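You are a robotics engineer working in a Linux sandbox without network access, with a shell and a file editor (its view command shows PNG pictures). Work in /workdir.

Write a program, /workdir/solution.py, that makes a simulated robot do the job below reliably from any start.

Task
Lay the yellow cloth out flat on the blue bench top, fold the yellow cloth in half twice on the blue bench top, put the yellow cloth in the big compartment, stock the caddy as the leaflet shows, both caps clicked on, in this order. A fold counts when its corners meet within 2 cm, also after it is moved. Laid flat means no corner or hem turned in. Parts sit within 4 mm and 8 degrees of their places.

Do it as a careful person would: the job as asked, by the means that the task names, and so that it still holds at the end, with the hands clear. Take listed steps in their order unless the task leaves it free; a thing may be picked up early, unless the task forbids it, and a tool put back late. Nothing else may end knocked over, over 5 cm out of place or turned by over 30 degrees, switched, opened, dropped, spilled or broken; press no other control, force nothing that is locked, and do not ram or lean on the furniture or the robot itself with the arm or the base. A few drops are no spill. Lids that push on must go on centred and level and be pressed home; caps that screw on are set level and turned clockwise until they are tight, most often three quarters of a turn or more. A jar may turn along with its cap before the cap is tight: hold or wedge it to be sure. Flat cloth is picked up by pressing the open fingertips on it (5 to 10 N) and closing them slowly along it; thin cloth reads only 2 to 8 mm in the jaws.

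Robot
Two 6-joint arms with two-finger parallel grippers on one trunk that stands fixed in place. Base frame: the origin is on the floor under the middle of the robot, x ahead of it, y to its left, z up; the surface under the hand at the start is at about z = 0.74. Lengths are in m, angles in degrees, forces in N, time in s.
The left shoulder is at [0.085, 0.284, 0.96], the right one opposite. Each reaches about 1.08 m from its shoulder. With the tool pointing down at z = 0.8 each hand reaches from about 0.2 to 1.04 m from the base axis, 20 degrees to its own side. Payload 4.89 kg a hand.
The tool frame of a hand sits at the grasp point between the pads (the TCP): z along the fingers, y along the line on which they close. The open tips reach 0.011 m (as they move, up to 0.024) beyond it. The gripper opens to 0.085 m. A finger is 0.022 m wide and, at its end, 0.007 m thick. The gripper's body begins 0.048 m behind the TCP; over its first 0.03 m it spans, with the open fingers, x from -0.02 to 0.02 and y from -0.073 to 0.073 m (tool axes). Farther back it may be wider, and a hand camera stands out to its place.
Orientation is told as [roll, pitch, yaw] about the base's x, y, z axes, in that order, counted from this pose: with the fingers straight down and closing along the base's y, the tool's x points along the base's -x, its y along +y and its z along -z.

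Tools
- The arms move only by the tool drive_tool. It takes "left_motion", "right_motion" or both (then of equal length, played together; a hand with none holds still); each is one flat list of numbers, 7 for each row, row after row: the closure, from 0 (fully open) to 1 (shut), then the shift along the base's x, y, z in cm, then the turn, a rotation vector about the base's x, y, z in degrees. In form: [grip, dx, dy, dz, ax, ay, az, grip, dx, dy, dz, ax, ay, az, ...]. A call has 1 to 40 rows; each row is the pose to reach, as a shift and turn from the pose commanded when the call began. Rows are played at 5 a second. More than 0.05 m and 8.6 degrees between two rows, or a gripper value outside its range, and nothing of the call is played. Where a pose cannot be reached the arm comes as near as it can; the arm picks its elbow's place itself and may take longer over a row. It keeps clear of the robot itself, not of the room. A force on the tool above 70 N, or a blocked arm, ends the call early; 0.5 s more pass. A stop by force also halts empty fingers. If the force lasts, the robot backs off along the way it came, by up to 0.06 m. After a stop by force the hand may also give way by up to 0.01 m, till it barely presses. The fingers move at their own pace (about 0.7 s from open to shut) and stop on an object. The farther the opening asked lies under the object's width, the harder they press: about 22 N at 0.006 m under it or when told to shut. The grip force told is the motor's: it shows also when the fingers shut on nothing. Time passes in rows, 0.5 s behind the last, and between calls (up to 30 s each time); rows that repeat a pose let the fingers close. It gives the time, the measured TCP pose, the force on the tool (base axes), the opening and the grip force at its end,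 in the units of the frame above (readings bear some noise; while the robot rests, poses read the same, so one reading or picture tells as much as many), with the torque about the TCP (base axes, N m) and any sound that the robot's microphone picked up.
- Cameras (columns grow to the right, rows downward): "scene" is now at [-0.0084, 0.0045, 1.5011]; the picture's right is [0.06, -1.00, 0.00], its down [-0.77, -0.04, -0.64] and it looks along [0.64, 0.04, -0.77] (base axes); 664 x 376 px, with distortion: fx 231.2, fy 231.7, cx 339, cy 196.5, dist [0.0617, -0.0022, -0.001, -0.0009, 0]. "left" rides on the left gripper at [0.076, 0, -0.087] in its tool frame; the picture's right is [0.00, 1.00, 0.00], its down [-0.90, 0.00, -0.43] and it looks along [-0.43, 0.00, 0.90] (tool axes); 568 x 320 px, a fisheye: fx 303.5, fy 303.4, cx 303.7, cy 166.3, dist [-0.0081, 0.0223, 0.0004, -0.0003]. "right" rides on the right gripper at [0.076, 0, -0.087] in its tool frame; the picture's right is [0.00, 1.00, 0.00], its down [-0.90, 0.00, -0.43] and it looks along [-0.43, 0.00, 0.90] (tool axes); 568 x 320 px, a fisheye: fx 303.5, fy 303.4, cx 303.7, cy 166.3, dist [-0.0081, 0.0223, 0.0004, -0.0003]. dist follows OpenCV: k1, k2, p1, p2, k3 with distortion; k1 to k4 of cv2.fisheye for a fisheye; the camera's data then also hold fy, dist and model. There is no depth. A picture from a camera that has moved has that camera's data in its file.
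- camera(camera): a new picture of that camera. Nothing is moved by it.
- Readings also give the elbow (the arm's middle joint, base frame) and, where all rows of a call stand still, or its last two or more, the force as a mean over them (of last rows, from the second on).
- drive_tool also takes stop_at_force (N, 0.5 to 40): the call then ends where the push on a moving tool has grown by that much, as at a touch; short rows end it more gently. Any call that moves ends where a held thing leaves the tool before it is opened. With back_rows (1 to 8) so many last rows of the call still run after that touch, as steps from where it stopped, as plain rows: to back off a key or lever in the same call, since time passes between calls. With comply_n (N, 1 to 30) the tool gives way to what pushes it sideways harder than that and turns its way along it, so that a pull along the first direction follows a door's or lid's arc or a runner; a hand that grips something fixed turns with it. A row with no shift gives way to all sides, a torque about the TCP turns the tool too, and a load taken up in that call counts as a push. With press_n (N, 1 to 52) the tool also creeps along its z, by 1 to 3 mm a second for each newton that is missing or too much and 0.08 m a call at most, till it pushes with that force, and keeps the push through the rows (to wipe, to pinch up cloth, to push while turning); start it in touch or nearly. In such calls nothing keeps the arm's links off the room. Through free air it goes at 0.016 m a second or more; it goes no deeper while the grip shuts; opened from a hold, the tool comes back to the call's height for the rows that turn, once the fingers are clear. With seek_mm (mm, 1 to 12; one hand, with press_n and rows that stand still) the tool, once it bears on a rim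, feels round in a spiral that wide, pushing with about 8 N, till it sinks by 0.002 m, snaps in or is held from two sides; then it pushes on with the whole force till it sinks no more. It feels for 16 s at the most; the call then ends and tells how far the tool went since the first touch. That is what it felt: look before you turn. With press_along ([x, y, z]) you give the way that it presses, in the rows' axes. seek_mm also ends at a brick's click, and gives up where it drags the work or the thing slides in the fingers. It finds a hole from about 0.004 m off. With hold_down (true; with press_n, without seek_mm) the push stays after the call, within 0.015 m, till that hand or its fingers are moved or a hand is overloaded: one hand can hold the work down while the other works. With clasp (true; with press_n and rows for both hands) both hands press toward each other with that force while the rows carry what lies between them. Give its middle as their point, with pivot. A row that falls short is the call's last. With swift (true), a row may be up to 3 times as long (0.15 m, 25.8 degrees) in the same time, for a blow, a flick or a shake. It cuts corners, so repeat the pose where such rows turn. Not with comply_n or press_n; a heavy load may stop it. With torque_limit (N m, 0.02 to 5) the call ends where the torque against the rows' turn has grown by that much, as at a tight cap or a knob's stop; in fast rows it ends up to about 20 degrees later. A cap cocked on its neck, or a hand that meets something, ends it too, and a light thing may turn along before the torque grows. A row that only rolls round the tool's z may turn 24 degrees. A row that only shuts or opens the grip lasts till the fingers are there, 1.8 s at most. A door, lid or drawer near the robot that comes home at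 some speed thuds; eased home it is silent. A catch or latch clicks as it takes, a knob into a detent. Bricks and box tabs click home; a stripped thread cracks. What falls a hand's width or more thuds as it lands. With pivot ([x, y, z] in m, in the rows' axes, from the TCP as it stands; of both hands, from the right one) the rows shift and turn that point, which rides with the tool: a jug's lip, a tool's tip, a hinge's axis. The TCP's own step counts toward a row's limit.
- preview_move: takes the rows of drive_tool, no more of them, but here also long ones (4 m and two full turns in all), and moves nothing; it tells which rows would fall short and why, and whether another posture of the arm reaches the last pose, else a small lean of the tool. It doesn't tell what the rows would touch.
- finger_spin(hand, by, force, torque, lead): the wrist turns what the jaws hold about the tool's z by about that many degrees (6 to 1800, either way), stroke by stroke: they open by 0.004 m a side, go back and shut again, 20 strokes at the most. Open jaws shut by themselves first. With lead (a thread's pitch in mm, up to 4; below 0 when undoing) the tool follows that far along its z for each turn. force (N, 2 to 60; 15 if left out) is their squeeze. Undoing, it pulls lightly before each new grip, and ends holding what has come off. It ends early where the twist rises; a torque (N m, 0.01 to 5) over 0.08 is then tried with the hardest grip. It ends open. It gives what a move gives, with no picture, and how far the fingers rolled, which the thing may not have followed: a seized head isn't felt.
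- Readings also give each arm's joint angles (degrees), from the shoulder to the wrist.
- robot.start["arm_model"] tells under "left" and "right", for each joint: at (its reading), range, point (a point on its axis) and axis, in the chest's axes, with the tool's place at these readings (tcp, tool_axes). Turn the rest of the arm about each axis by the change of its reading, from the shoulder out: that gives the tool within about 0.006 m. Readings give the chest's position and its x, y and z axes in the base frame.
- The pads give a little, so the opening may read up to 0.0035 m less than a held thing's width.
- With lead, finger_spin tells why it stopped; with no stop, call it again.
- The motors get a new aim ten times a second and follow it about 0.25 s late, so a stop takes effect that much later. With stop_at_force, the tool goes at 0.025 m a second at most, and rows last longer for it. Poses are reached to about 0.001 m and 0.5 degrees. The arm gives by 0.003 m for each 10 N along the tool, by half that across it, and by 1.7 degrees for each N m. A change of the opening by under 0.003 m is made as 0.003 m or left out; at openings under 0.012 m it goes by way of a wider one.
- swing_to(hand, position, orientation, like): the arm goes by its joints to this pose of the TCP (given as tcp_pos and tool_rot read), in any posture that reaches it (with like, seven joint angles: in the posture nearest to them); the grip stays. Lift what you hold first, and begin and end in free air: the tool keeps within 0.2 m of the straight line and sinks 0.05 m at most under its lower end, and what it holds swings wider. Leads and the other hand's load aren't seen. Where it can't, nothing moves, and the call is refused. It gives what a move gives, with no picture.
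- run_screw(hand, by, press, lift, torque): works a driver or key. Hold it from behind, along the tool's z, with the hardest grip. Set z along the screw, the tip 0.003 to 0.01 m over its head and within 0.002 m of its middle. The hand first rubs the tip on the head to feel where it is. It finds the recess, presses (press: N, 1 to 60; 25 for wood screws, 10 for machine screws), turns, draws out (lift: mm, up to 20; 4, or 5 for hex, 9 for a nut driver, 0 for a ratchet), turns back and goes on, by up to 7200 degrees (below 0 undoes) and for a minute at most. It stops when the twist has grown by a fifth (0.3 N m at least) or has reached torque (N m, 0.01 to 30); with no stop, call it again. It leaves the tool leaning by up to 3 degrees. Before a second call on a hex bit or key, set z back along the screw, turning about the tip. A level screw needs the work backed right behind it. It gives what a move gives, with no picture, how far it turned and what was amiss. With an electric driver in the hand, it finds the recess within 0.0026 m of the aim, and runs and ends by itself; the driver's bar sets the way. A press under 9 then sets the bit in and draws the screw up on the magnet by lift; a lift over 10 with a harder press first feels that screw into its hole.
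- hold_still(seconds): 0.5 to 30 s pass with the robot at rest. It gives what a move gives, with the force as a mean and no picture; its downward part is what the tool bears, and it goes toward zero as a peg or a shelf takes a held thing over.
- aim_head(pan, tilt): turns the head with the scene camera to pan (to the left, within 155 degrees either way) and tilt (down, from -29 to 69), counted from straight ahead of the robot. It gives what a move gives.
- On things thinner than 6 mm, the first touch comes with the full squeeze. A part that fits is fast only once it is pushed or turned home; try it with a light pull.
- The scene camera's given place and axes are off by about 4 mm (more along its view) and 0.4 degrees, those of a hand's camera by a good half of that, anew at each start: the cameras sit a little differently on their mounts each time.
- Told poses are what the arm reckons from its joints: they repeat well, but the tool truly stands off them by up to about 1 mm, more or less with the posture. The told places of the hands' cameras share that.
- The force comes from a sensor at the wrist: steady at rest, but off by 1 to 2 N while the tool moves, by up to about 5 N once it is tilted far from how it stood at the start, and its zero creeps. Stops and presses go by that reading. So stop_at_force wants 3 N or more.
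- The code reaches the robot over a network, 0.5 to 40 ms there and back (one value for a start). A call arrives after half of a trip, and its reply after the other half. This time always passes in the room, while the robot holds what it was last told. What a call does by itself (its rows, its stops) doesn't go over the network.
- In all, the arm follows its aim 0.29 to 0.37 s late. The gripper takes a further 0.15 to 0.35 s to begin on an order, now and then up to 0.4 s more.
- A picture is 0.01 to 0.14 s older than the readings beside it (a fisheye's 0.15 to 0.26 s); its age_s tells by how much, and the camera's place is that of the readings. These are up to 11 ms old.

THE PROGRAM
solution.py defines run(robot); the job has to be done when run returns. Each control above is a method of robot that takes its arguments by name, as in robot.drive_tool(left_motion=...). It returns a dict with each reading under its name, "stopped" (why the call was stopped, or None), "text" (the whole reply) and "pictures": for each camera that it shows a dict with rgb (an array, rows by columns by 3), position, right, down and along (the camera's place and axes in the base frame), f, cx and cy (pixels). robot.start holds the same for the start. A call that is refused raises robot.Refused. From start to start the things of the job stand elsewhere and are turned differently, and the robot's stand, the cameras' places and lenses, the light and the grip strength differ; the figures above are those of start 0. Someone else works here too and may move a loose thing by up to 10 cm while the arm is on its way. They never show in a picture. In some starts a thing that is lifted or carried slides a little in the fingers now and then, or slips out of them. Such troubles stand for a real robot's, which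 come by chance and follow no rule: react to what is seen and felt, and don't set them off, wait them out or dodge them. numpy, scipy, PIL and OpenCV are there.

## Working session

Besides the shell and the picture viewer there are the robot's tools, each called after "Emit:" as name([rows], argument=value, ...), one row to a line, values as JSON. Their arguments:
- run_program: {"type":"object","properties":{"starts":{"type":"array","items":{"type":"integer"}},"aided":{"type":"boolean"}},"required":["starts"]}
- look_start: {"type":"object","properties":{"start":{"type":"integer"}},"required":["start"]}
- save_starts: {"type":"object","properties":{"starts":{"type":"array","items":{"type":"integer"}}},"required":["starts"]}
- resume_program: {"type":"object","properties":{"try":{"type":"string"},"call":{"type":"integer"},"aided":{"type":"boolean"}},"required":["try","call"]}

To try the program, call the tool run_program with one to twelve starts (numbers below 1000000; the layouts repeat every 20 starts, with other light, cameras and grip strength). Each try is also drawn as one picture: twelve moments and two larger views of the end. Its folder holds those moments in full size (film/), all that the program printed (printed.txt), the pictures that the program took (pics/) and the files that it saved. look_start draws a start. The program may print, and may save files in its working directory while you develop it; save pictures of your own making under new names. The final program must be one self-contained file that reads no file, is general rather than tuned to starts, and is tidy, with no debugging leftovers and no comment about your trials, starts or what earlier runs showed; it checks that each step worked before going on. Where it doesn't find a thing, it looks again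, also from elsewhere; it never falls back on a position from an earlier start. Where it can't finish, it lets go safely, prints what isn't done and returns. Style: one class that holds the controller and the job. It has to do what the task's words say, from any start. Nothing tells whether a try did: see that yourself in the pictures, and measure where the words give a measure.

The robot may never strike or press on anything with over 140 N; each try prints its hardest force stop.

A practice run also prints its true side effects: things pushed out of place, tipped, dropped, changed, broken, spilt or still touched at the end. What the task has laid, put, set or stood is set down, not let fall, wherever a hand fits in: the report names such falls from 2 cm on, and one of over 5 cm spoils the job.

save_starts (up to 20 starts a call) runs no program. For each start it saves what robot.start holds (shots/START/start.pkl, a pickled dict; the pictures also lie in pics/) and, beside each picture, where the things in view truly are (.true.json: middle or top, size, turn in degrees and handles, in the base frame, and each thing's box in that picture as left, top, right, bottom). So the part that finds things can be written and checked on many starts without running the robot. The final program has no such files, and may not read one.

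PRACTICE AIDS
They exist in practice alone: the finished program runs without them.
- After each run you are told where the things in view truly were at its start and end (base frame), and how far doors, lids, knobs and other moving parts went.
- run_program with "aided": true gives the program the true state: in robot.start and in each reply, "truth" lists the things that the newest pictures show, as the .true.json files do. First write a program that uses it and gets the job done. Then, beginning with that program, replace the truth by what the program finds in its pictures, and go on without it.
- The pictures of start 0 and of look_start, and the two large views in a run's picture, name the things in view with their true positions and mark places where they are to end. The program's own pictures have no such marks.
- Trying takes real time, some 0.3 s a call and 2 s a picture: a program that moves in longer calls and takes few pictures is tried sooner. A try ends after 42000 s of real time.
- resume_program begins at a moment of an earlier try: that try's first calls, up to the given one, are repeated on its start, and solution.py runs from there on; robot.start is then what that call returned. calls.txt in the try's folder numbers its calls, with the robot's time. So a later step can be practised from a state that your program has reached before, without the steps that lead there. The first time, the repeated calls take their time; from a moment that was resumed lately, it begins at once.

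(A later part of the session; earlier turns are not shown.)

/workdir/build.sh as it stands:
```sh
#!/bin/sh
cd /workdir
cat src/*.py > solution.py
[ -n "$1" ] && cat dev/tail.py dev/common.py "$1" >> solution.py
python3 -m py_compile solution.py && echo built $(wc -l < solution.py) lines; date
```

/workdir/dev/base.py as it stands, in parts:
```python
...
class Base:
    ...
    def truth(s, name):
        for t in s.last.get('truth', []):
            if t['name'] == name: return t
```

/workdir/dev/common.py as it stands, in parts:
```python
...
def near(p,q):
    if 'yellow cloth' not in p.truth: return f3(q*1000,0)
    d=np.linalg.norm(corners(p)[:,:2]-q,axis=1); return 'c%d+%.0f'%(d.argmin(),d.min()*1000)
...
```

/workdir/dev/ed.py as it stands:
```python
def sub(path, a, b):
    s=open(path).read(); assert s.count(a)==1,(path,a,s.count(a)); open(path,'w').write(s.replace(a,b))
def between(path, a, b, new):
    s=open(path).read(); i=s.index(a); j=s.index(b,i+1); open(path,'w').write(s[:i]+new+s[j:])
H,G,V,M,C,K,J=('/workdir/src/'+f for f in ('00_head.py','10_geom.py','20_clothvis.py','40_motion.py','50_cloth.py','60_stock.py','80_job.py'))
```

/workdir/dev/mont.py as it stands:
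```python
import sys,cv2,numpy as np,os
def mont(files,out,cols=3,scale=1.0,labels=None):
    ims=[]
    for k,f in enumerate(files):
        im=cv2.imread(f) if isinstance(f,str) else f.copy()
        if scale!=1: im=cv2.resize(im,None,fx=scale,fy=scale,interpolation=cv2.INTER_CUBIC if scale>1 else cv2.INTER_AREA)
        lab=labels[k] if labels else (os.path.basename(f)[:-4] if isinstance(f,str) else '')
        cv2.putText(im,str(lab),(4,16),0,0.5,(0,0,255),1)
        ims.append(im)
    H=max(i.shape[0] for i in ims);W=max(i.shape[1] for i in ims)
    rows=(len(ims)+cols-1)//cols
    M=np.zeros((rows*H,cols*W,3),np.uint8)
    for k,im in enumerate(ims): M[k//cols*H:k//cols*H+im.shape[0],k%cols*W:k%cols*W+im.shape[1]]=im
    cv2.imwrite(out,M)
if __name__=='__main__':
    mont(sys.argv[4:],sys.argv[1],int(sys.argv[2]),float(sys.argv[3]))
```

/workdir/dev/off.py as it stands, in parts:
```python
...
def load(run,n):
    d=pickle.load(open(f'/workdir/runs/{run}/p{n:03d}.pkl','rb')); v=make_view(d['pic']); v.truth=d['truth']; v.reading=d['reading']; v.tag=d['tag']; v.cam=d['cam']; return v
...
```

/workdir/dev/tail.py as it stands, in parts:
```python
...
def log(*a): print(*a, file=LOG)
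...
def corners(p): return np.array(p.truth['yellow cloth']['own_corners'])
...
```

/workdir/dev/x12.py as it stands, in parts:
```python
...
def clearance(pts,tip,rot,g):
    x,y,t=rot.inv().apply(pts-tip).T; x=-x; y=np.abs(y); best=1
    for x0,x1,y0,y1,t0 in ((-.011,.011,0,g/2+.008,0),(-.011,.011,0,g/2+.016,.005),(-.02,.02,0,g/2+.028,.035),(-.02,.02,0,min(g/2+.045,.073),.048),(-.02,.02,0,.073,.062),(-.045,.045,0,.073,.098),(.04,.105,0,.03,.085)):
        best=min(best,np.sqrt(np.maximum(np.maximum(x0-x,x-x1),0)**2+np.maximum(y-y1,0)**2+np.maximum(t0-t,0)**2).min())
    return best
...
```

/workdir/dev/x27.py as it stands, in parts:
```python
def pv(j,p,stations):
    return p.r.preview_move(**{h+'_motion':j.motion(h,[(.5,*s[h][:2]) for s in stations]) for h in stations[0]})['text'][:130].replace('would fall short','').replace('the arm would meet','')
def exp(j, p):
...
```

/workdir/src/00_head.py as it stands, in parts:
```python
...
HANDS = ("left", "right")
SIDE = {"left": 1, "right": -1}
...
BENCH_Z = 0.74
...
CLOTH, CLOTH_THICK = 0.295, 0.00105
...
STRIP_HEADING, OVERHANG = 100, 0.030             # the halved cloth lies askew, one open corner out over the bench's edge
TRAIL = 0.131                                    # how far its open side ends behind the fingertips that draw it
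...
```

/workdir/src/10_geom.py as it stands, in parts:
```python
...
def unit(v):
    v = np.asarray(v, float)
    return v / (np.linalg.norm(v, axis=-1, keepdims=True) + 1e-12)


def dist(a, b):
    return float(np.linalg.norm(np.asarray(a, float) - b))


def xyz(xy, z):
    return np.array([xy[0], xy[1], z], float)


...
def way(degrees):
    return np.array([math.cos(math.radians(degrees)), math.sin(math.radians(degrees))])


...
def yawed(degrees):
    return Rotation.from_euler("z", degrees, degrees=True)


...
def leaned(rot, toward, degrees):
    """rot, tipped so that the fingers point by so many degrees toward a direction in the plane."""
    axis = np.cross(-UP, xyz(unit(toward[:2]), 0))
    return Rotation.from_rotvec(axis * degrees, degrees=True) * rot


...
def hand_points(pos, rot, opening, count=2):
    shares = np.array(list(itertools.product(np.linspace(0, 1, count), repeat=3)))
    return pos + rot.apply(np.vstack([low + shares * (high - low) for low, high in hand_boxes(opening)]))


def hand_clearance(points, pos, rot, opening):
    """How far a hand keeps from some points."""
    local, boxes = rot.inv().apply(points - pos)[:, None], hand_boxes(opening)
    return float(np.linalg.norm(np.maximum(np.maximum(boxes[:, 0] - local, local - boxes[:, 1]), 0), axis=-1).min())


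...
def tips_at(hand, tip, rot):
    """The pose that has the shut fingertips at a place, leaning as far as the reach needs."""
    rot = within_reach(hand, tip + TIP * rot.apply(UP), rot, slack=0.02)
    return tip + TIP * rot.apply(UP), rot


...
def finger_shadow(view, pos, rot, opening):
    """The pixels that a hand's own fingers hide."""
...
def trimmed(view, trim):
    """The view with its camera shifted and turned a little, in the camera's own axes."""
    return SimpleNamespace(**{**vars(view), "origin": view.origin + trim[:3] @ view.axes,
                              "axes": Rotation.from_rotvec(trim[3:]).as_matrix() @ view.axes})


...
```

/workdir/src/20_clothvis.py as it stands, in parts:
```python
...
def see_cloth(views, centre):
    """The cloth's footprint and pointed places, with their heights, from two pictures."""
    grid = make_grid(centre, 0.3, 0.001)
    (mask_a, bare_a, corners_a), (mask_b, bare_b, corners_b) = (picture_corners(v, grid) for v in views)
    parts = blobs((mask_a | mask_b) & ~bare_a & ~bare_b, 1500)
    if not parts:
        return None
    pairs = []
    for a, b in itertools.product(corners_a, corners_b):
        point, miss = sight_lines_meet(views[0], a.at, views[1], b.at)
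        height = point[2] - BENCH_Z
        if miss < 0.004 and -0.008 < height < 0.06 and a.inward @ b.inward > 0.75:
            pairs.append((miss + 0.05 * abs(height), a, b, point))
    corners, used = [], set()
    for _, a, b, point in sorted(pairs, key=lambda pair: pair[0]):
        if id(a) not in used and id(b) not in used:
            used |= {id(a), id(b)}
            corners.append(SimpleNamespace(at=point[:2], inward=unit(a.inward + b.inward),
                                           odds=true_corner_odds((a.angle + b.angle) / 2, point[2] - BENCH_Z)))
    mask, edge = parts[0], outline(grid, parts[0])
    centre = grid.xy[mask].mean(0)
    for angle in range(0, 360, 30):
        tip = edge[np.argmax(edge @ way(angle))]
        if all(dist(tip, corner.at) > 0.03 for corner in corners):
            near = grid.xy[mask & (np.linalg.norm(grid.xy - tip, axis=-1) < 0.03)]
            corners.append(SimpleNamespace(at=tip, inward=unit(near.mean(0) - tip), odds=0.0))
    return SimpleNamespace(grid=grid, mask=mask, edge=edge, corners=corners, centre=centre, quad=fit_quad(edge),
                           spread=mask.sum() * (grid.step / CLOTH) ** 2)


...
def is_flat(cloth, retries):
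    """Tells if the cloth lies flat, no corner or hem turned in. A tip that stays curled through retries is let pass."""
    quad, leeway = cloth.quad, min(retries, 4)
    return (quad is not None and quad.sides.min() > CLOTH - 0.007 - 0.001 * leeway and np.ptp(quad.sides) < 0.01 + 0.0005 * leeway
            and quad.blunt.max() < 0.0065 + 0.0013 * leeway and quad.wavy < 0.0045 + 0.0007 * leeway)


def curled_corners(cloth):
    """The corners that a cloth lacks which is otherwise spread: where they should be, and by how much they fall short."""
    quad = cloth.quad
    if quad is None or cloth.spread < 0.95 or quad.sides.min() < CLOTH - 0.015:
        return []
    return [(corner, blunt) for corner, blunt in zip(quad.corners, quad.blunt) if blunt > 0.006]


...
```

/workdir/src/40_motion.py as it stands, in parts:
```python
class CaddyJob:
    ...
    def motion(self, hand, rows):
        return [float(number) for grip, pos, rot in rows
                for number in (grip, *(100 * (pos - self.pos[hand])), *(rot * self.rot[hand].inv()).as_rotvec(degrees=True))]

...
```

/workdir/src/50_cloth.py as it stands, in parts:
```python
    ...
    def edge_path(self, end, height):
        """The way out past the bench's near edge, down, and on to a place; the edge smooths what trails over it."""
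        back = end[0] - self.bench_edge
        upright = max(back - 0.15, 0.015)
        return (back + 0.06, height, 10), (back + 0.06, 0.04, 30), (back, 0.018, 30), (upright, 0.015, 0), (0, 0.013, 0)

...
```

```bash
cd /workdir && sed -n '/^#40 /,/^#46 /p' runs/048_start93/log.txt | sed -E 's/ T\[[^]]*\]//g' | cut -c1-330; cat > dev/e16.py <<'EOF'
exec(open('/workdir/dev/off.py').read())
import re
R=[]
for d in sorted(glob.glob('/workdir/runs/04[08]_*')):
    for l in open(d+'/log.txt'):
        m=re.match(r'#(\d+) t\S+ pinch<lay_flat L\[(.*?)\]\[(.*?)\] F\[(.*?)\].* R\[(.*?)\]\[(.*?)\] F\[(.*?)\]',l)
        if not m: continue
        a=[np.array(x.split(),float) for x in m.groups()[1:]]
        if a[0][2]>.775: continue
        A=(a[0],Rotation.from_euler('xyz',a[1],degrees=True),.045);B=(a[3],Rotation.from_euler('xyz',a[4],degrees=True),.045)
        room=min(hand_clearance(hand_points(*x,4),*y) for x,y in((A,B),(B,A)))
        R.append((room,dist(a[0],a[3]),d[-12:],m[1],a[1],a[4],a[2],a[5]))
for r in sorted(R,key=lambda r:r[0])[:14]: print('%.3f %.3f'%r[:2],*r[2:])
EOF
python3 dev/e16.py
```

```text
#40 t81.7 pinch<lay_flat L[0.5803 -0.1159 0.8123][-0 -20 8] F[-0.8 -0.8 -0.7] g45.2/0 R[0.6968 -0.1666 0.8137][0 -0 90] F[-0.4 -0.1 1.2] g44.7/0 
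#41 t82.8 pinch<lay_flat L[0.5799 -0.1151 0.7775][-0 -20 8] F[-1.1 -0.3 -1.0] g45.2/0 R[0.6962 -0.1665 0.7791][0 -0 90] F[-0.4 0.3 0.7] g44.7/0 
#42 t84.1 pinch<lay_flat L[0.5798 -0.1152 0.7674][-0 -20 8] F[-0.4 -0.2 1.5] g45.5/0 R[0.6962 -0.1664 0.7681][0 -0 90] F[-0.3 0.4 1.2] g44.7/0 
#43 t88.2 pinch<lay_flat L[0.5909 -0.1222 0.7685][-0 -20 8] F[-1.1 -1.4 7.3] g4.1/21 R[0.6878 -0.1619 0.7659][-0 -0 90] F[1.6 -1.0 7.1] g3.5/21  the left wrist leant on something, up to 40 N:  hardest press of base, trunk or arm so far: 39 N
#44 t89.2 pinch<lay_flat L[0.5905 -0.1223 0.7705][-0 -20 8] F[-1.3 -0.6 0.4] g4.1/21 R[0.6869 -0.1621 0.7674][0 -0 90] F[0.2 -0.5 2.3] g3.2/21 STOP stopped in row 3 (left hand): the arm was blocked (hand on the other arm); the commanded p left hand out of reach, approached as far as the arm can: row 2 (row 2: the arm would meet 
  > pinch -> True 4.1 3.2
#45 t93.9 swing_cloth<spread_out L[0.8389 -0.1517 1.0801][6 -34 -59] F[-1.0 -0.9 -1.7] g3.5/21 R[0.8472 -0.2589 1.0832][0 -0 25] F[-0.3 0.3 0.1] g3.2/21  hardest press of base, trunk or arm so far: 39 N stops so far: 1
#46 t101.7 pull_taut<spread_out L[0.8388 -0.1089 1.0794][6 -33 -59] F[0.2 -3.2 -1.5] g3.5/21 R[0.8472 -0.3018 1.0836][0 -0 25] F[-0.4 2.1 0.4] g3.2/21 STOP stopped in row 36 (left hand): the force on the tool changed by as much as was asked; the  hardest press of base, trunk or arm so far: 39 N stops so far: 1 stopped in row 36 
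0.000 0.144 /040_start85 59 [-1. 12. 29.] [-0.  0. 10.] [ 0.7 -0.3  6.8] [0.3 0.6 6.9]
0.000 0.138 048_start101 43 [ -0. -12.  18.] [ -0. -20.   7.] [ 0.7 -1.2  7.4] [-1.  -0.2  7.3]
0.000 0.100 048_start102 43 [-0. -6. -4.] [ -0. -20.  52.] [0.  0.4 6.6] [-0.3 -0.2  6.7]
0.000 0.123 048_start103 62 [  0.  -6. -72.] [  0.  20. -86.] [0.3 0.9 6.8] [-0.6  1.   7.2]
0.000 0.105 /048_start93 43 [ -0. -20.   8.] [-0. -0. 90.] [-1.1 -1.4  7.3] [ 1.6 -1.   7.1]
0.000 0.104 /048_start93 44 [ -0. -20.   8.] [ 0. -0. 90.] [-1.3 -0.6  0.4] [ 0.2 -0.5  2.3]
0.002 0.097 /040_start85 183 [ -0. -20.  -0.] [ -0. -20. 126.] [-2.3  0.8  7.3] [2.5 0.2 6.4]
0.003 0.093 /040_start83 38 [  0. -12. -69.] [ -0. -20.  64.] [-0.5 -0.8  7.2] [-1.  -2.   7.1]
0.005 0.115 /048_start94 43 [  0.  -6. -92.] [  0. -12.  17.] [1.6 0.3 6.9] [-0.3 -1.   7.3]
0.006 0.146 /040_start85 137 [   0.  -12. -138.] [  0.   0. -19.] [-0.6  1.4  6.5] [-1.   1.1  6.9]
0.007 0.113 /040_start91 38 [  0. -20. -55.] [ -0. -12.  64.] [0.4 1.8 7.5] [ 0.6 -0.4  7.4]
0.008 0.155 /040_start81 38 [ -1. -12.  17.] [  0. -20.   6.] [ 0.5 -0.7  6.7] [-4.6 -0.7 15.6]
0.008 0.113 /040_start82 38 [  0. -20.  25.] [ -1.  -6. 124.] [-1.  1.  5.] [0.9 0.2 4.3]
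0.009 0.107 048_start103 43 [  0.  -6. -67.] [  0. -20.  62.] [0.2 0.  6.2] [-0.6  2.4  6.7]
```

```bash
cd /workdir && python3 dev/sm.py 048 flat | cut -c1-1100; cat dev/sv.py | head -30; S=200 python3 dev/sv.py 048 7 94
```

```text
92 0.24; c2+24 c0+28 near; 0.42; c2+31 c1+26 far; 0.46; c2+33 c0+94 near; 0.42; c2+34 c3+16 far; 0.78; c1+22 c0+31 H near; 0.99[296 294 288 289]w3.7b5.6; flat [291 419 289 284 398 292] z[1 18 9 1] open 0.98
93 0.21; c0+35 c1+59 near; 0.42; c1+32 c2+29 far; 0.83; c3+33 c2+37 H near; 0.99[298 291 285 298]w3.0b5.4; c0+32 c1+31 H far; 0.99[296 303 295 279]w3.5b6.2; c3+35 c2+32 H near; 1.01[298 295 296 293]w2.3b3.9; flat [292 419 293 298 415 296] z[1 1 5 1] open 1.00
94 0.15; c2+54 c0+25 near; 0.19; c3+29 c0+28 far; 0.54; c2+31 c1+31 near; 0.79; c3+30 c0+32 H far; 0.86; c2+29 c1+34 H near; 0.93; c3+19 c0+33 H far; 0.96[273 278 302 301]w4.2b4.8; c1+33 c0+26 H near; 0.98[280 295 296 292]w2.4b4.7; c2+29 c1+37 H near; 0.95[289 285 278 297]w5.4b6.0; c3+19 c0+31 H far; 0.98[295 277 297 297]w2.7b7.0; c2+26 c1+33 H near; 0.95[281 285 279 300]w4.3b4.6; c3+18 c0+32 H far; 0.98[298 296 277 297]w5.0b5.5; c2+27 c1+31 H near; 0.95[288 282 276 298]w5.0b6.6; c3+21 c0+32 H far
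95 0.23; c2+32 c0+61 near; 0.37; c2+30 c3+29 far; 0.77; c0+35 c3+34 H near; 0.98[291 286 294 295]w3.8b3.4; c1+34 c2+34 H far; 1.00[292 295 292 294]w3.9b3.9; flat [294 417 296 290 414 295] z[1 1 5 1] open 0.99
96 0.21; c2+29 c3+29 far; 0.88; c1+44 c0+27 H near; 1.00[296 292 291 298]w8.3b11.4; IRON; 1.00[297 293 293 297]w9.7b11.9; c2+30 c3+33 H far; 1.01[295 296 298 294]w2.3b4.7; flat [293 414 291 291 411 291] z[1 6 2 1] open 0.99
97 0.24; c2+32 c3+29 far; 0.82; c1+32 c0+32 H near; 0.99[291 288 293 298]w1.6b10.7; IRON; 1.00[293 290 295 299]w3.9b11.3; c2+35 c3+35 H far; 1.00[294 295 297 292]w2.6b6.1; flat [291 414 290 291 410 293] z[1 4 4 1] open 0.99
98 0.19; c2+33 c0+29 near; 0.41; c3+31 c0+31 far; 0.58; c2+30 c1+35 near; 0.67; c0+33 c1+41 far; 0.65; c0+9 c3+29 near; 0.66; c2+31 c3+32 far; 0.91; c1+29 c0+20 H near; 1.00[298 293 290 293]w1.5b6.3; flat [296 417 290 295 409 288] z[11 4 6 4] open 0.98
99 0.26; c2+30 c3+30 far; 0.79; c1+26 c0+33 H near; 1.00[298 292 289 293]w2.1b2.0; flat [298 419 295 295 416 293] z[3 1 1 1] open 0.99
100 0.19; c2+28 c0+27 near; 0.40; c2+27 c1+30 far; 0.85; c1+43 c0+28 H near; 1.00[299 294 290 293]w4.4b4.0; flat [297 421 297 296 412 288] z[2 3 5 4] open 0.99
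101 0.20; c2+22 c0+46 near; 0.37; c2+27 c3+28 far; 0.82; c1+31 c0+31 H near; 0.95[291 284 290 277]w12.5b3.3; c2+31 c3+35 H far; 1.00[291 297 297 293]w2.4b3.5; flat [293 418 296 295 415 294] z[3 1 7 1] open 1.00
102 0.20; c2+67 c1+14 far; 0.59; c1+17 c0+31 near; 0.72; c2+65 c1+28 H near; 0.78; c3+22 c0+35 H far; 1.00[292 300 297 291]w6.4b9.0; IRON; 1.01[294 300 294 294]w2.9b5.9; flat [293 416 289 291 412 297] z[6 1 1 1] open 0.99
103 0.18; c2+34 c3+27 far; 0.22; c3+32 c0+30 far; 0.37; c2+37 c1+31 near; 0.51; c3+33 c0+31 far; 0.59; c3+34 c2+27 near; 0.79; c0+37 c1+27 H far; 0.96[278 292 300 288]w6.2b8.5; c3+33 c2+33 H near; 0.96[280 292 288 294]w8.2b6.1; c0+34 c1+31 H far; 0.99[292 291 295 295]w7.9b17.2; IRON; 0.99[291 295 291 295]w6.7b15.0; c0+34 c3+28 H near; 0.98[291 293 287 294]w7.6b9.7; IRON; 1.00[294 296 295 292]w1.9b6.2; flat [293 415 291 295 413 292] z[3 1 4 1] open 1.00
# sv.py RUNPREFIX [maxcols] [starts...] : montage of survey pictures, one row a start
exec(open('/workdir/dev/off.py').read())
pre=sys.argv[1]; M=int(sys.argv[2]) if len(sys.argv)>2 else 8; rows=[]; S=int(os.environ.get('S',190))
for d in sorted(glob.glob(f'/workdir/runs/{pre}_*')):
    run=os.path.basename(d)
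    if len(sys.argv)>3 and run.split('start')[1] not in sys.argv[3:]: continue
    L=open(d+'/log.txt').read().split('\n'); row=[]; last=None
    for l in L:
        if 'camera right' in l and 'view_cloth' in l: last=int(l.split()[0][1:])
        if '> survey_cloth' in l and last:
            v=load(run,last); m=cloth_mask(from_above(v,make_grid(v.origin,0.45,0.004)),0.004); P=make_grid(v.origin,0.45,0.004).xy[m]
            cen=(P.min(0)+P.max(0))/2 if len(P) else v.origin; half=0.21
            g=make_grid(cen,half,2*half/S); im=bgr(from_above(v,g)[::-1,::-1]); px=lambda p:tuple(int(x) for x in (np.array(g.shape)-1-(np.array(p[:2])-g.corner)/g.step)[::-1])
            t=v.truth.get('yellow cloth')
            for k,p in enumerate(t['own_corners'] if t else []): cv2.putText(im,str(k),px(p),0,0.4,(0,0,255),1); cv2.circle(im,px(p),2,(0,0,255),-1)
            cv2.putText(im,run[9:]+f' #{last}',(2,12),0,0.45,(255,255,255),1); row.append(im); last=None
    if row: row=row[:M]; rows.append(np.hstack(row+[row[0]*0]*(M-len(row))))
cv2.imwrite('/workdir/tmp/a.png',np.vstack(rows))
```

View /workdir/tmp/a.png

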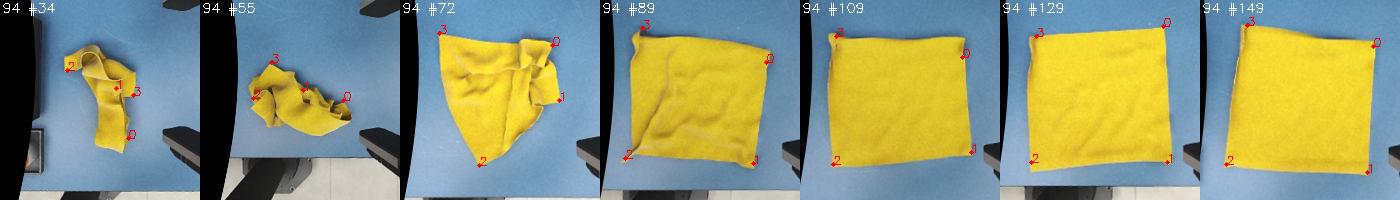

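```bash
cd /workdir && python3 dev/sm.py 048 fold 92 96 101; cat > dev/x29.py <<'EOF'
def exp(j, p):
    p.show=False
    for e in (.28,.33,.38,.43):
      for y in (-.10,-.15,-.2,-.25,-.3):
        j.bench_edge=e; fw=way(STRIP_HEADING-90)
        end=np.array([e-OVERHANG,y])-CLOTH/2*way(STRIP_HEADING)+TRAIL*fw
        o=[]
        for name,line,fw,height,half,mid in (('fold',100,fw,.1775,.1325,end),('lay',90,way(0),.295,.118,np.array([e+.33,y-.11]))):
          ends={h:mid+SIDE[h]*half*way(line) for h in HANDS}
          rots={h:yawed(line-180) for h in HANDS}
          for tilt in (0,10,20,30,40):
            R=dict(rots,left=leaned(rots['left'],-way(line),tilt))
            path=((mid[0]-e-.12,height,0),)+j.edge_path(mid,height)[:4]
            S=[{h:tips_at(h,xyz(ends[h]-b*fw,BENCH_Z+u),leaned(R[h],-fw,l)) for h in HANDS} for b,u,l in path]
            t=p.r.preview_move(**{h+'_motion':j.motion(h,[(.5,*s[h][:2]) for s in S]) for h in HANDS})['text']
            if 'fall short' not in t: break
            if tilt==0: why=t[:150].replace('would fall short','').replace('the arm would meet','')
          else: tilt=None
          o.append(f'{name} {tilt}'+(' '+why if tilt!=0 else ''))
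        log('RES',e,y,*o)
EOF
./build.sh dev/x29.py
```

```text
== 92
  pinch True 2.8 2.4
  S 0.26 [306 76 298 74] w4.3 b9.3 | [291 300 35 9 282 292] z[1 1 2 13]; False
== 96
  pinch True 2.3 2.3; held 2.3 2.3 max 297
  S 0.51 [300 151 298 147] w10.2 b16.6 | [291 296 3 8 289 293] z[6 -11 -17 6]; False
== 101
  pinch True 2.3 2.3
  S 0.31 [307 92 291 89] w7.3 b6.1 | [291 296 9 6 285 290] z[1 1 4 1]; False
built 1919 lines
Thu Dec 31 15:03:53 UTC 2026
```

Emit:
run_program(starts=[1], aided=true)

```text
start 1: the program ran to its end; ended at 3 s after 73 calls; force stops 0; side effects: none; picture: runs/049_start1/film.png
truly, at the start (base frame, m): yellow cloth middle [0.573, -0.243, 0.757], its own corners [[0.462, -0.228, 0.746], [0.578, -0.243, 0.741], [0.663, -0.16, 0.741], [0.511, -0.279, 0.757]], 21% lying open; blue bench top top [0.68, 0.17, 0.74], turned -90.0 degrees; big compartment top [0.558, 0.165, 0.748], turned -93.0 degrees; cleaning caddy middle [0.555, 0.106, 0.756], turned -93.0 degrees; spray bottle middle [0.383, 0.207, 0.794], turned -90.0 degrees; dust puffer middle [0.383, 0.146, 0.8], turned -90.0 degrees; gel pot middle [0.384, -0.042, 0.766], turned -90.0 degrees; key brush middle [0.397, 0.297, 0.781], turned -106.0 degrees; swab tube middle [0.31, 0.146, 0.779], turned -87.0 degrees; spray cap middle [0.31, 0.221, 0.752], turned -40.0 degrees; swab tube cap middle [0.396, 0.033, 0.752], turned 115.0 degrees; caddy leaflet middle [0.837, 0.198, 0.873], turned -73.0 degrees; stock tray middle [0.384, 0.103, 0.746], turned -90.0 degrees
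truly, at the end (base frame, m): yellow cloth middle [0.573, -0.243, 0.757], its own corners [[0.462, -0.228, 0.746], [0.578, -0.243, 0.741], [0.663, -0.16, 0.741], [0.511, -0.279, 0.757]], 21% lying open; blue bench top top [0.68, 0.17, 0.74], turned -90.0 degrees; big compartment top [0.558, 0.165, 0.748], turned -93.0 degrees; cleaning caddy middle [0.555, 0.106, 0.756], turned -93.0 degrees; spray bottle middle [0.383, 0.207, 0.794], turned -90.0 degrees; dust puffer middle [0.383, 0.146, 0.8], turned -90.0 degrees; gel pot middle [0.384, -0.042, 0.766], turned -90.0 degrees; key brush middle [0.397, 0.297, 0.781], turned -106.0 degrees; swab tube middle [0.31, 0.146, 0.779], turned -87.0 degrees; spray cap middle [0.31, 0.221, 0.752], turned -40.0 degrees; swab tube cap middle [0.396, 0.033, 0.752], turned 115.0 degrees; caddy leaflet middle [0.837, 0.198, 0.873], turned -73.0 degrees; stock tray middle [0.384, 0.103, 0.746], turned -90.0 degrees
```

```bash
cd /workdir && grep RES runs/049_start1/log.txt | cut -c1-330
```

```text
RES 0.28 -0.1 fold 0 lay 0
RES 0.28 -0.15 fold 0 lay 0
RES 0.28 -0.2 fold 40 left hand : row 2 (row 2:  the other arm; short by 0.054 m and 4.0 degrees; another posture of the arm reaches the l lay 0
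RES 0.28 -0.25 fold None left hand : row 2 (row 2:  the other arm; short by 0.08 m and 5.0 degrees; another posture of the arm reaches the la lay None left hand : row 3 (row 3:  the other arm; short by 0.257 m and 22.0 degrees; another posture of the arm reaches the 
RES 0.28 -0.3 fold None left hand : row 2 (row 2:  the other arm; short by 0.11 m and 6.0 degrees; another posture of the arm reaches the la lay None left hand : row 2, 3 (row 2:  the other arm; short by 0.043 m and 2.0 degrees; another posture of the arm reaches th
RES 0.33 -0.1 fold 0 lay 0
RES 0.33 -0.15 fold 0 lay 0
RES 0.33 -0.2 fold 10 left hand : row 2 (row 2:  the other arm; short by 0.008 m and 0.0 degrees; another posture of the arm reaches the l lay 0
RES 0.33 -0.25 fold None left hand : row 2, 3 (row 2:  the other arm; short by 0.04 m and 2.0 degrees; another posture of the arm reaches the lay 0
RES 0.33 -0.3 fold None left hand : row 2 (row 2:  the other arm; short by 0.056 m and 4.0 degrees; another posture of the arm reaches the l lay None left hand : row 3 (row 3:  the other arm; short by 0.232 m and 20.0 degrees; another posture of the arm reaches the 
RES 0.38 -0.1 fold 0 lay 0
RES 0.38 -0.15 fold 0 lay 0
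RES 0.38 -0.2 fold 0 lay 0
RES 0.38 -0.25 fold 0 lay 0
RES 0.38 -0.3 fold 0 lay 0
RES 0.43 -0.1 fold 0 lay 0
RES 0.43 -0.15 fold 0 lay 0
RES 0.43 -0.2 fold 0 lay 0
RES 0.43 -0.25 fold 0 lay 0
RES 0.43 -0.3 fold 0 lay 0
```

```bash
cd /workdir && cat > dev/x29.py <<'EOF'
def exp(j, p):
    p.show=False
    for e,y in ((.28,-.18),(.28,-.2),(.28,-.22),(.28,-.25),(.33,-.22),(.33,-.25),(.33,-.28)):
      j.bench_edge=e; fw=way(STRIP_HEADING-90)
      end=np.array([e-OVERHANG,y])-CLOTH/2*way(STRIP_HEADING)+TRAIL*fw
      o=[]
      for name,line,fw,height,half,mid in (('fold',100,fw,.1775,.1325,end),('lay',90,way(0),.295,.118,np.array([e+.33,y-.11]))):
       for hi,lo,out in ((10,30,.06),(30,30,.06),(40,40,.06),(30,30,.045),(40,40,.045)):
          ends={h:mid+SIDE[h]*half*way(line) for h in HANDS}
          R={h:yawed(line-180) for h in HANDS}; back=mid[0]-e
          for sh in (0,.015,.03,.045,.06,.08,.1):
            path=((back-.12,height,0,0),(back+out,height,hi,sh),(back+out,.04,lo,sh),(back,.018,30,sh),(.015,.015,0,0))
            S=[{h:tips_at(h,xyz(ends[h]-b*fw+[0,s],BENCH_Z+u),leaned(R[h],-fw,l)) for h in HANDS} for b,u,l,s in path]
            t=p.r.preview_move(**{h+'_motion':j.motion(h,[(.5,*s[h][:2]) for s in S]) for h in HANDS})['text']
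            if 'fall short' not in t: break
          else: sh=None
          o.append(f'{name[0]}{hi}/{lo}/{out}:{sh}')
      log('RES',e,y,*o)
EOF
./build.sh dev/x29.py
```

```text
built 1917 lines
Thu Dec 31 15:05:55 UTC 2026
```

Emit:
run_program(starts=[1], aided=true)

```text
start 1: the program ran to its end; ended at 6 s after 138 calls; force stops 0; side effects: none; picture: runs/050_start1/film.png
truly, at the start (base frame, m): yellow cloth middle [0.573, -0.243, 0.757], its own corners [[0.462, -0.228, 0.746], [0.578, -0.243, 0.741], [0.663, -0.16, 0.741], [0.511, -0.279, 0.757]], 21% lying open; blue bench top top [0.68, 0.17, 0.74], turned -90.0 degrees; big compartment top [0.558, 0.165, 0.748], turned -93.0 degrees; cleaning caddy middle [0.555, 0.106, 0.756], turned -93.0 degrees; spray bottle middle [0.383, 0.207, 0.794], turned -90.0 degrees; dust puffer middle [0.383, 0.146, 0.8], turned -90.0 degrees; gel pot middle [0.384, -0.042, 0.766], turned -90.0 degrees; key brush middle [0.397, 0.297, 0.781], turned -106.0 degrees; swab tube middle [0.31, 0.146, 0.779], turned -87.0 degrees; spray cap middle [0.31, 0.221, 0.752], turned -40.0 degrees; swab tube cap middle [0.396, 0.033, 0.752], turned 115.0 degrees; caddy leaflet middle [0.837, 0.198, 0.873], turned -73.0 degrees; stock tray middle [0.384, 0.103, 0.746], turned -90.0 degrees
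truly, at the end (base frame, m): yellow cloth middle [0.573, -0.243, 0.757], its own corners [[0.462, -0.228, 0.746], [0.578, -0.243, 0.741], [0.663, -0.16, 0.741], [0.511, -0.279, 0.757]], 21% lying open; blue bench top top [0.68, 0.17, 0.74], turned -90.0 degrees; big compartment top [0.558, 0.165, 0.748], turned -93.0 degrees; cleaning caddy middle [0.555, 0.106, 0.756], turned -93.0 degrees; spray bottle middle [0.383, 0.207, 0.794], turned -90.0 degrees; dust puffer middle [0.383, 0.146, 0.8], turned -90.0 degrees; gel pot middle [0.384, -0.042, 0.766], turned -90.0 degrees; key brush middle [0.397, 0.297, 0.781], turned -106.0 degrees; swab tube middle [0.31, 0.146, 0.779], turned -87.0 degrees; spray cap middle [0.31, 0.221, 0.752], turned -40.0 degrees; swab tube cap middle [0.396, 0.033, 0.752], turned 115.0 degrees; caddy leaflet middle [0.837, 0.198, 0.873], turned -73.0 degrees; stock tray middle [0.384, 0.103, 0.746], turned -90.0 degrees
```

```bash
cd /workdir && grep RES runs/050_start1/log.txt | cut -c1-330
```

```text
RES 0.28 -0.18 f10/30/0.06:0.03 f30/30/0.06:0 f40/40/0.06:0 f30/30/0.045:0 f40/40/0.045:0 l10/30/0.06:0 l30/30/0.06:0 l40/40/0.06:0 l30/30/0.045:0 l40/40/0.045:0
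RES 0.28 -0.2 f10/30/0.06:0.045 f30/30/0.06:0.015 f40/40/0.06:0.015 f30/30/0.045:0 f40/40/0.045:0 l10/30/0.06:0 l30/30/0.06:0 l40/40/0.06:0 l30/30/0.045:0 l40/40/0.045:0
RES 0.28 -0.22 f10/30/0.06:0.08 f30/30/0.06:0.045 f40/40/0.06:0.03 f30/30/0.045:0.03 f40/40/0.045:0.015 l10/30/0.06:0.015 l30/30/0.06:0 l40/40/0.06:0 l30/30/0.045:0 l40/40/0.045:0
RES 0.28 -0.25 f10/30/0.06:0.1 f30/30/0.06:0.08 f40/40/0.06:0.06 f30/30/0.045:0.06 f40/40/0.045:0.045 l10/30/0.06:0.045 l30/30/0.06:0.03 l40/40/0.06:0.015 l30/30/0.045:0.015 l40/40/0.045:0
RES 0.33 -0.22 f10/30/0.06:0.03 f30/30/0.06:0 f40/40/0.06:0 f30/30/0.045:0 f40/40/0.045:0 l10/30/0.06:0 l30/30/0.06:0 l40/40/0.06:0 l30/30/0.045:0 l40/40/0.045:0
RES 0.33 -0.25 f10/30/0.06:0.06 f30/30/0.06:0.015 f40/40/0.06:0 f30/30/0.045:0 f40/40/0.045:0 l10/30/0.06:0 l30/30/0.06:0 l40/40/0.06:0 l30/30/0.045:0 l40/40/0.045:0
RES 0.33 -0.28 f10/30/0.06:0.1 f30/30/0.06:0.045 f40/40/0.06:0.015 f30/30/0.045:0 f40/40/0.045:0 l10/30/0.06:0.015 l30/30/0.06:0 l40/40/0.06:0 l30/30/0.045:0 l40/40/0.045:0
```

```bash
cd /workdir
exec 2>&1; python3 - <<'EOF'
exec(open('/workdir/dev/ed.py').read())
sub(V,"""corners.append(SimpleNamespace(at=point[:2], inward=unit(a.inward + b.inward),
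""","""corners.append(SimpleNamespace(at=point[:2], inward=unit(a.inward + b.inward), height=point[2] - BENCH_Z,
""")
sub(V,"inward=unit(near.mean(0) - tip), odds=0.0)","inward=unit(near.mean(0) - tip), height=0.0, odds=0.0)")
EOF
cat dev/e10.py | head -30; cat > dev/e17.py <<'EOF'
exec(open('/workdir/dev/off.py').read())
import re
for d in sorted(glob.glob(f'/workdir/runs/{sys.argv[1]}_*')):
    run=os.path.basename(d); L=open(d+'/log.txt').read().split('\n'); ns=[]
    fits=[[np.array(x.split(),float) for x in re.findall(r'\[([^\]]*)\]',l)] for l in L if '.. fit_caddy' in l]
    for l in L:
        if l.startswith('RES flat'): break
        if 'camera right' in l and 'view_cloth' in l: ns.append(int(l.split()[0][1:]))
        if (m:=re.match(r'  > survey_cloth -> ([\d.]+)',l)) and float(m[1])>=.985:
            V=[]
            for n in ns[-2:]:
                v=trimmed(load(run,n),fits[2][1]/1000); r=v.reading
                v.valid=np.float32(~finger_shadow(v,np.array(r['right_tcp_pos']),Rotation.from_euler('xyz',r['right_tool_rot'],degrees=True),r['right_finger_gap'])); V.append(v)
            t=V[1].truth['yellow cloth']; C=np.array(t['own_corners']); c=see_cloth(V,C.mean(0)); q=c.quad; o=[]
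            for k in range(4):
                i=np.argmin([dist(x,C[k,:2]) for x in q.corners]); near=[x for x in c.corners if dist(x.at,q.corners[i])<.02]
                o.append('z%2.0f/%s in%2.0f/b%2.0f'%(1000*(C[k,2]-.74),','.join('%.0f'%(1000*x.height) for x in near),1000*(CLOTH/2**.5-dist(C[k,:2],C.mean(0)[:2])),1000*q.blunt[i]))
            print(run[9:],'%.3f'%c.spread,'min%.0f'%(1000*q.sides.min()),t['lies_open'],' | '.join(o),is_flat(c,0))
EOF
python3 dev/e17.py 048
```

```text
# e10.py RUN start... : offline holds with reasons
exec(open('/workdir/dev/off.py').read())
import re,time
for s in sys.argv[2:]:
    d='/workdir/runs/%s_start%s'%(sys.argv[1],s)
    run=os.path.basename(d); L=open(d+'/log.txt').read().split('\n')
    fits=[[np.array(x.split(),float) for x in re.findall(r'\[([^\]]*)\]',l)] for l in L if '.. fit_caddy' in l]
    j=CaddyJob.__new__(CaddyJob); j.caddy=fits[1][0]; j.tray=None; j.parts={}; j.free_grid=make_grid((0.7,0),(0.55,0.8),0.004); j.free=np.ones(j.free_grid.shape,bool); j.laid_toward=np.zeros(2); j.can_travel=lambda *a:True
    last=[]; print(run)
    for l in L:
        if 'RES flat' in l: break
        if 'camera right' in l and 'view_cloth' in l: last.append(int(l.split()[0][1:]))
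        if '> survey_cloth' in l and len(last)>1:
            V=[trimmed(load(run,n),fits[2][1]/1000) for n in last[-2:]]; n=last[-1]; last=[]
            c=see_cloth(V,j.spot_cloth(V[0])[0]); C=np.array(V[1].truth['yellow cloth']['own_corners'])
            near=lambda q:'c%d+%.0f'%(np.linalg.norm(C[:,:2]-q,axis=1).argmin(),1000*np.linalg.norm(C[:,:2]-q,axis=1).min())
            o=[]
            for w,(a,b),out,hem in sorted(j.cloth_holds(c,[],False),key=lambda h:-h[0])[:3]:
                ok=j.pinch_turns({'left':a,'right':b},wrap(90-heading(a[0]-b[0])))
                o.append('%.3f %s %s h%.0f %s%s'%(w,near(a[0]),near(b[0]),heading(a[0]-b[0]),'H'*hem,'' if ok else 'NO'))
            print(' #%d %.2f'%(n,c.spread),' '.join('%s:%.1f'%(near(k.at),k.odds) for k in c.corners if k.odds>.05),'||',' | '.join(o))
100 1.001 min289 0.99 z 2/-1 in-4/b 3 | z 3/9 in 1/b 1 | z 5/5 in-0/b 1 | z 4/4 in 4/b 4 True
101 1.005 min291 1.0 z 3/0 in-0/b 2 | z 1/-1 in 1/b 4 | z 7/3 in-0/b 0 | z 1/2 in 1/b 2 True
102 1.004 min291 1.0 z 6/5 in 1/b 2 | z 1/-1 in 3/b 4 | z 1/-5 in-1/b 5 | z 1/-0 in 6/b 9 False
102 1.008 min294 0.99 z 6/4 in 2/b 1 | z 1/0 in 3/b 4 | z 1/-1 in-0/b 5 | z 1/-1 in 2/b 6 True
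103 0.989 min291 0.99 z 5/4 in-3/b 0 | z 1/1 in26/b17 | z 7/7 in 3/b 5 | z 1/-6 in13/b 6 False
103 0.987 min291 0.98 z 5/6 in-2/b 0 | z 1/2 in23/b15 | z 6/6 in 3/b 4 | z 1/-5 in12/b 6 False
103 1.001 min292 1.0 z 3/-4 in 1/b 1 | z 1/5 in 1/b 6 | z 4/8 in 0/b 4 | z 1/-2 in 3/b 2 True
92 0.986 min288 0.98 z 1/0 in-2/b 1 | z18/11 in11/b 5 | z 9/7 in-1/b 3 | z 1/4 in 9/b 5 True
93 0.991 min285 1.0 z 1/-1 in 3/b 5 | z 7/6 in 8/b 1 | z 6/3 in-2/b 2 | z 1/-3 in 2/b 3 False
93 0.994 min279 0.98 z 1/10 in14/b 3 | z 6/7 in-2/b 6 | z 6/3 in 2/b 3 | z 1/-2 in 6/b 6 False
93 1.012 min293 1.0 z 1/-3 in 1/b 2 | z 1/4 in 1/b 3 | z 5/2 in-2/b 1 | z 1/-3 in 1/b 4 True
95 0.995 min292 0.99 z 1/-2 in-1/b 4 | z 1/-2 in 3/b 3 | z 5/2 in 1/b 3 | z 1/-2 in 0/b 2 True
96 0.994 min291 0.98 z 1/-5 in 4/b 5 | z 1/-2 in 9/b11 | z 3/-0 in 3/b 3 | z 1/-1 in 5/b 1 False
96 1.001 min292 0.99 z 0/-4 in 4/b 7 | z 1/-3 in 9/b12 | z 3/3 in 1/b 3 | z 1/-1 in 4/b 1 False
96 1.010 min294 0.99 z 1/0 in 1/b 5 | z 6/6 in 3/b 4 | z 2/0 in 2/b 3 | z 1/-1 in 3/b 4 True
97 0.989 min288 0.98 z 1/-3 in 3/b 5 | z 1/-2 in 8/b11 | z 1/0 in 0/b 1 | z 8/6 in 5/b 2 False
97 0.998 min290 0.98 z 2/-3 in 3/b 6 | z 1/-5 in 7/b11 | z 1/-0 in-0/b 2 | z 8/8 in 4/b 3 False
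97 1.002 min292 0.99 z 1/0 in 2/b 4 | z 4/-2 in 4/b 6 | z 4/3 in 1/b 1 | z 1/1 in 4/b 2 True
98 0.998 min291 0.98 z11/7 in-1/b 4 | z 4/9 in 2/b 3 | z 6/11 in 1/b 3 | z 4/2 in 6/b 7 False
99 0.996 min289 0.99 z 3/3 in-2/b 1 | z 1/-0 in-1/b 2 | z 1/-6 in 0/b 0 | z 1/2 in 1/b 1 True
```

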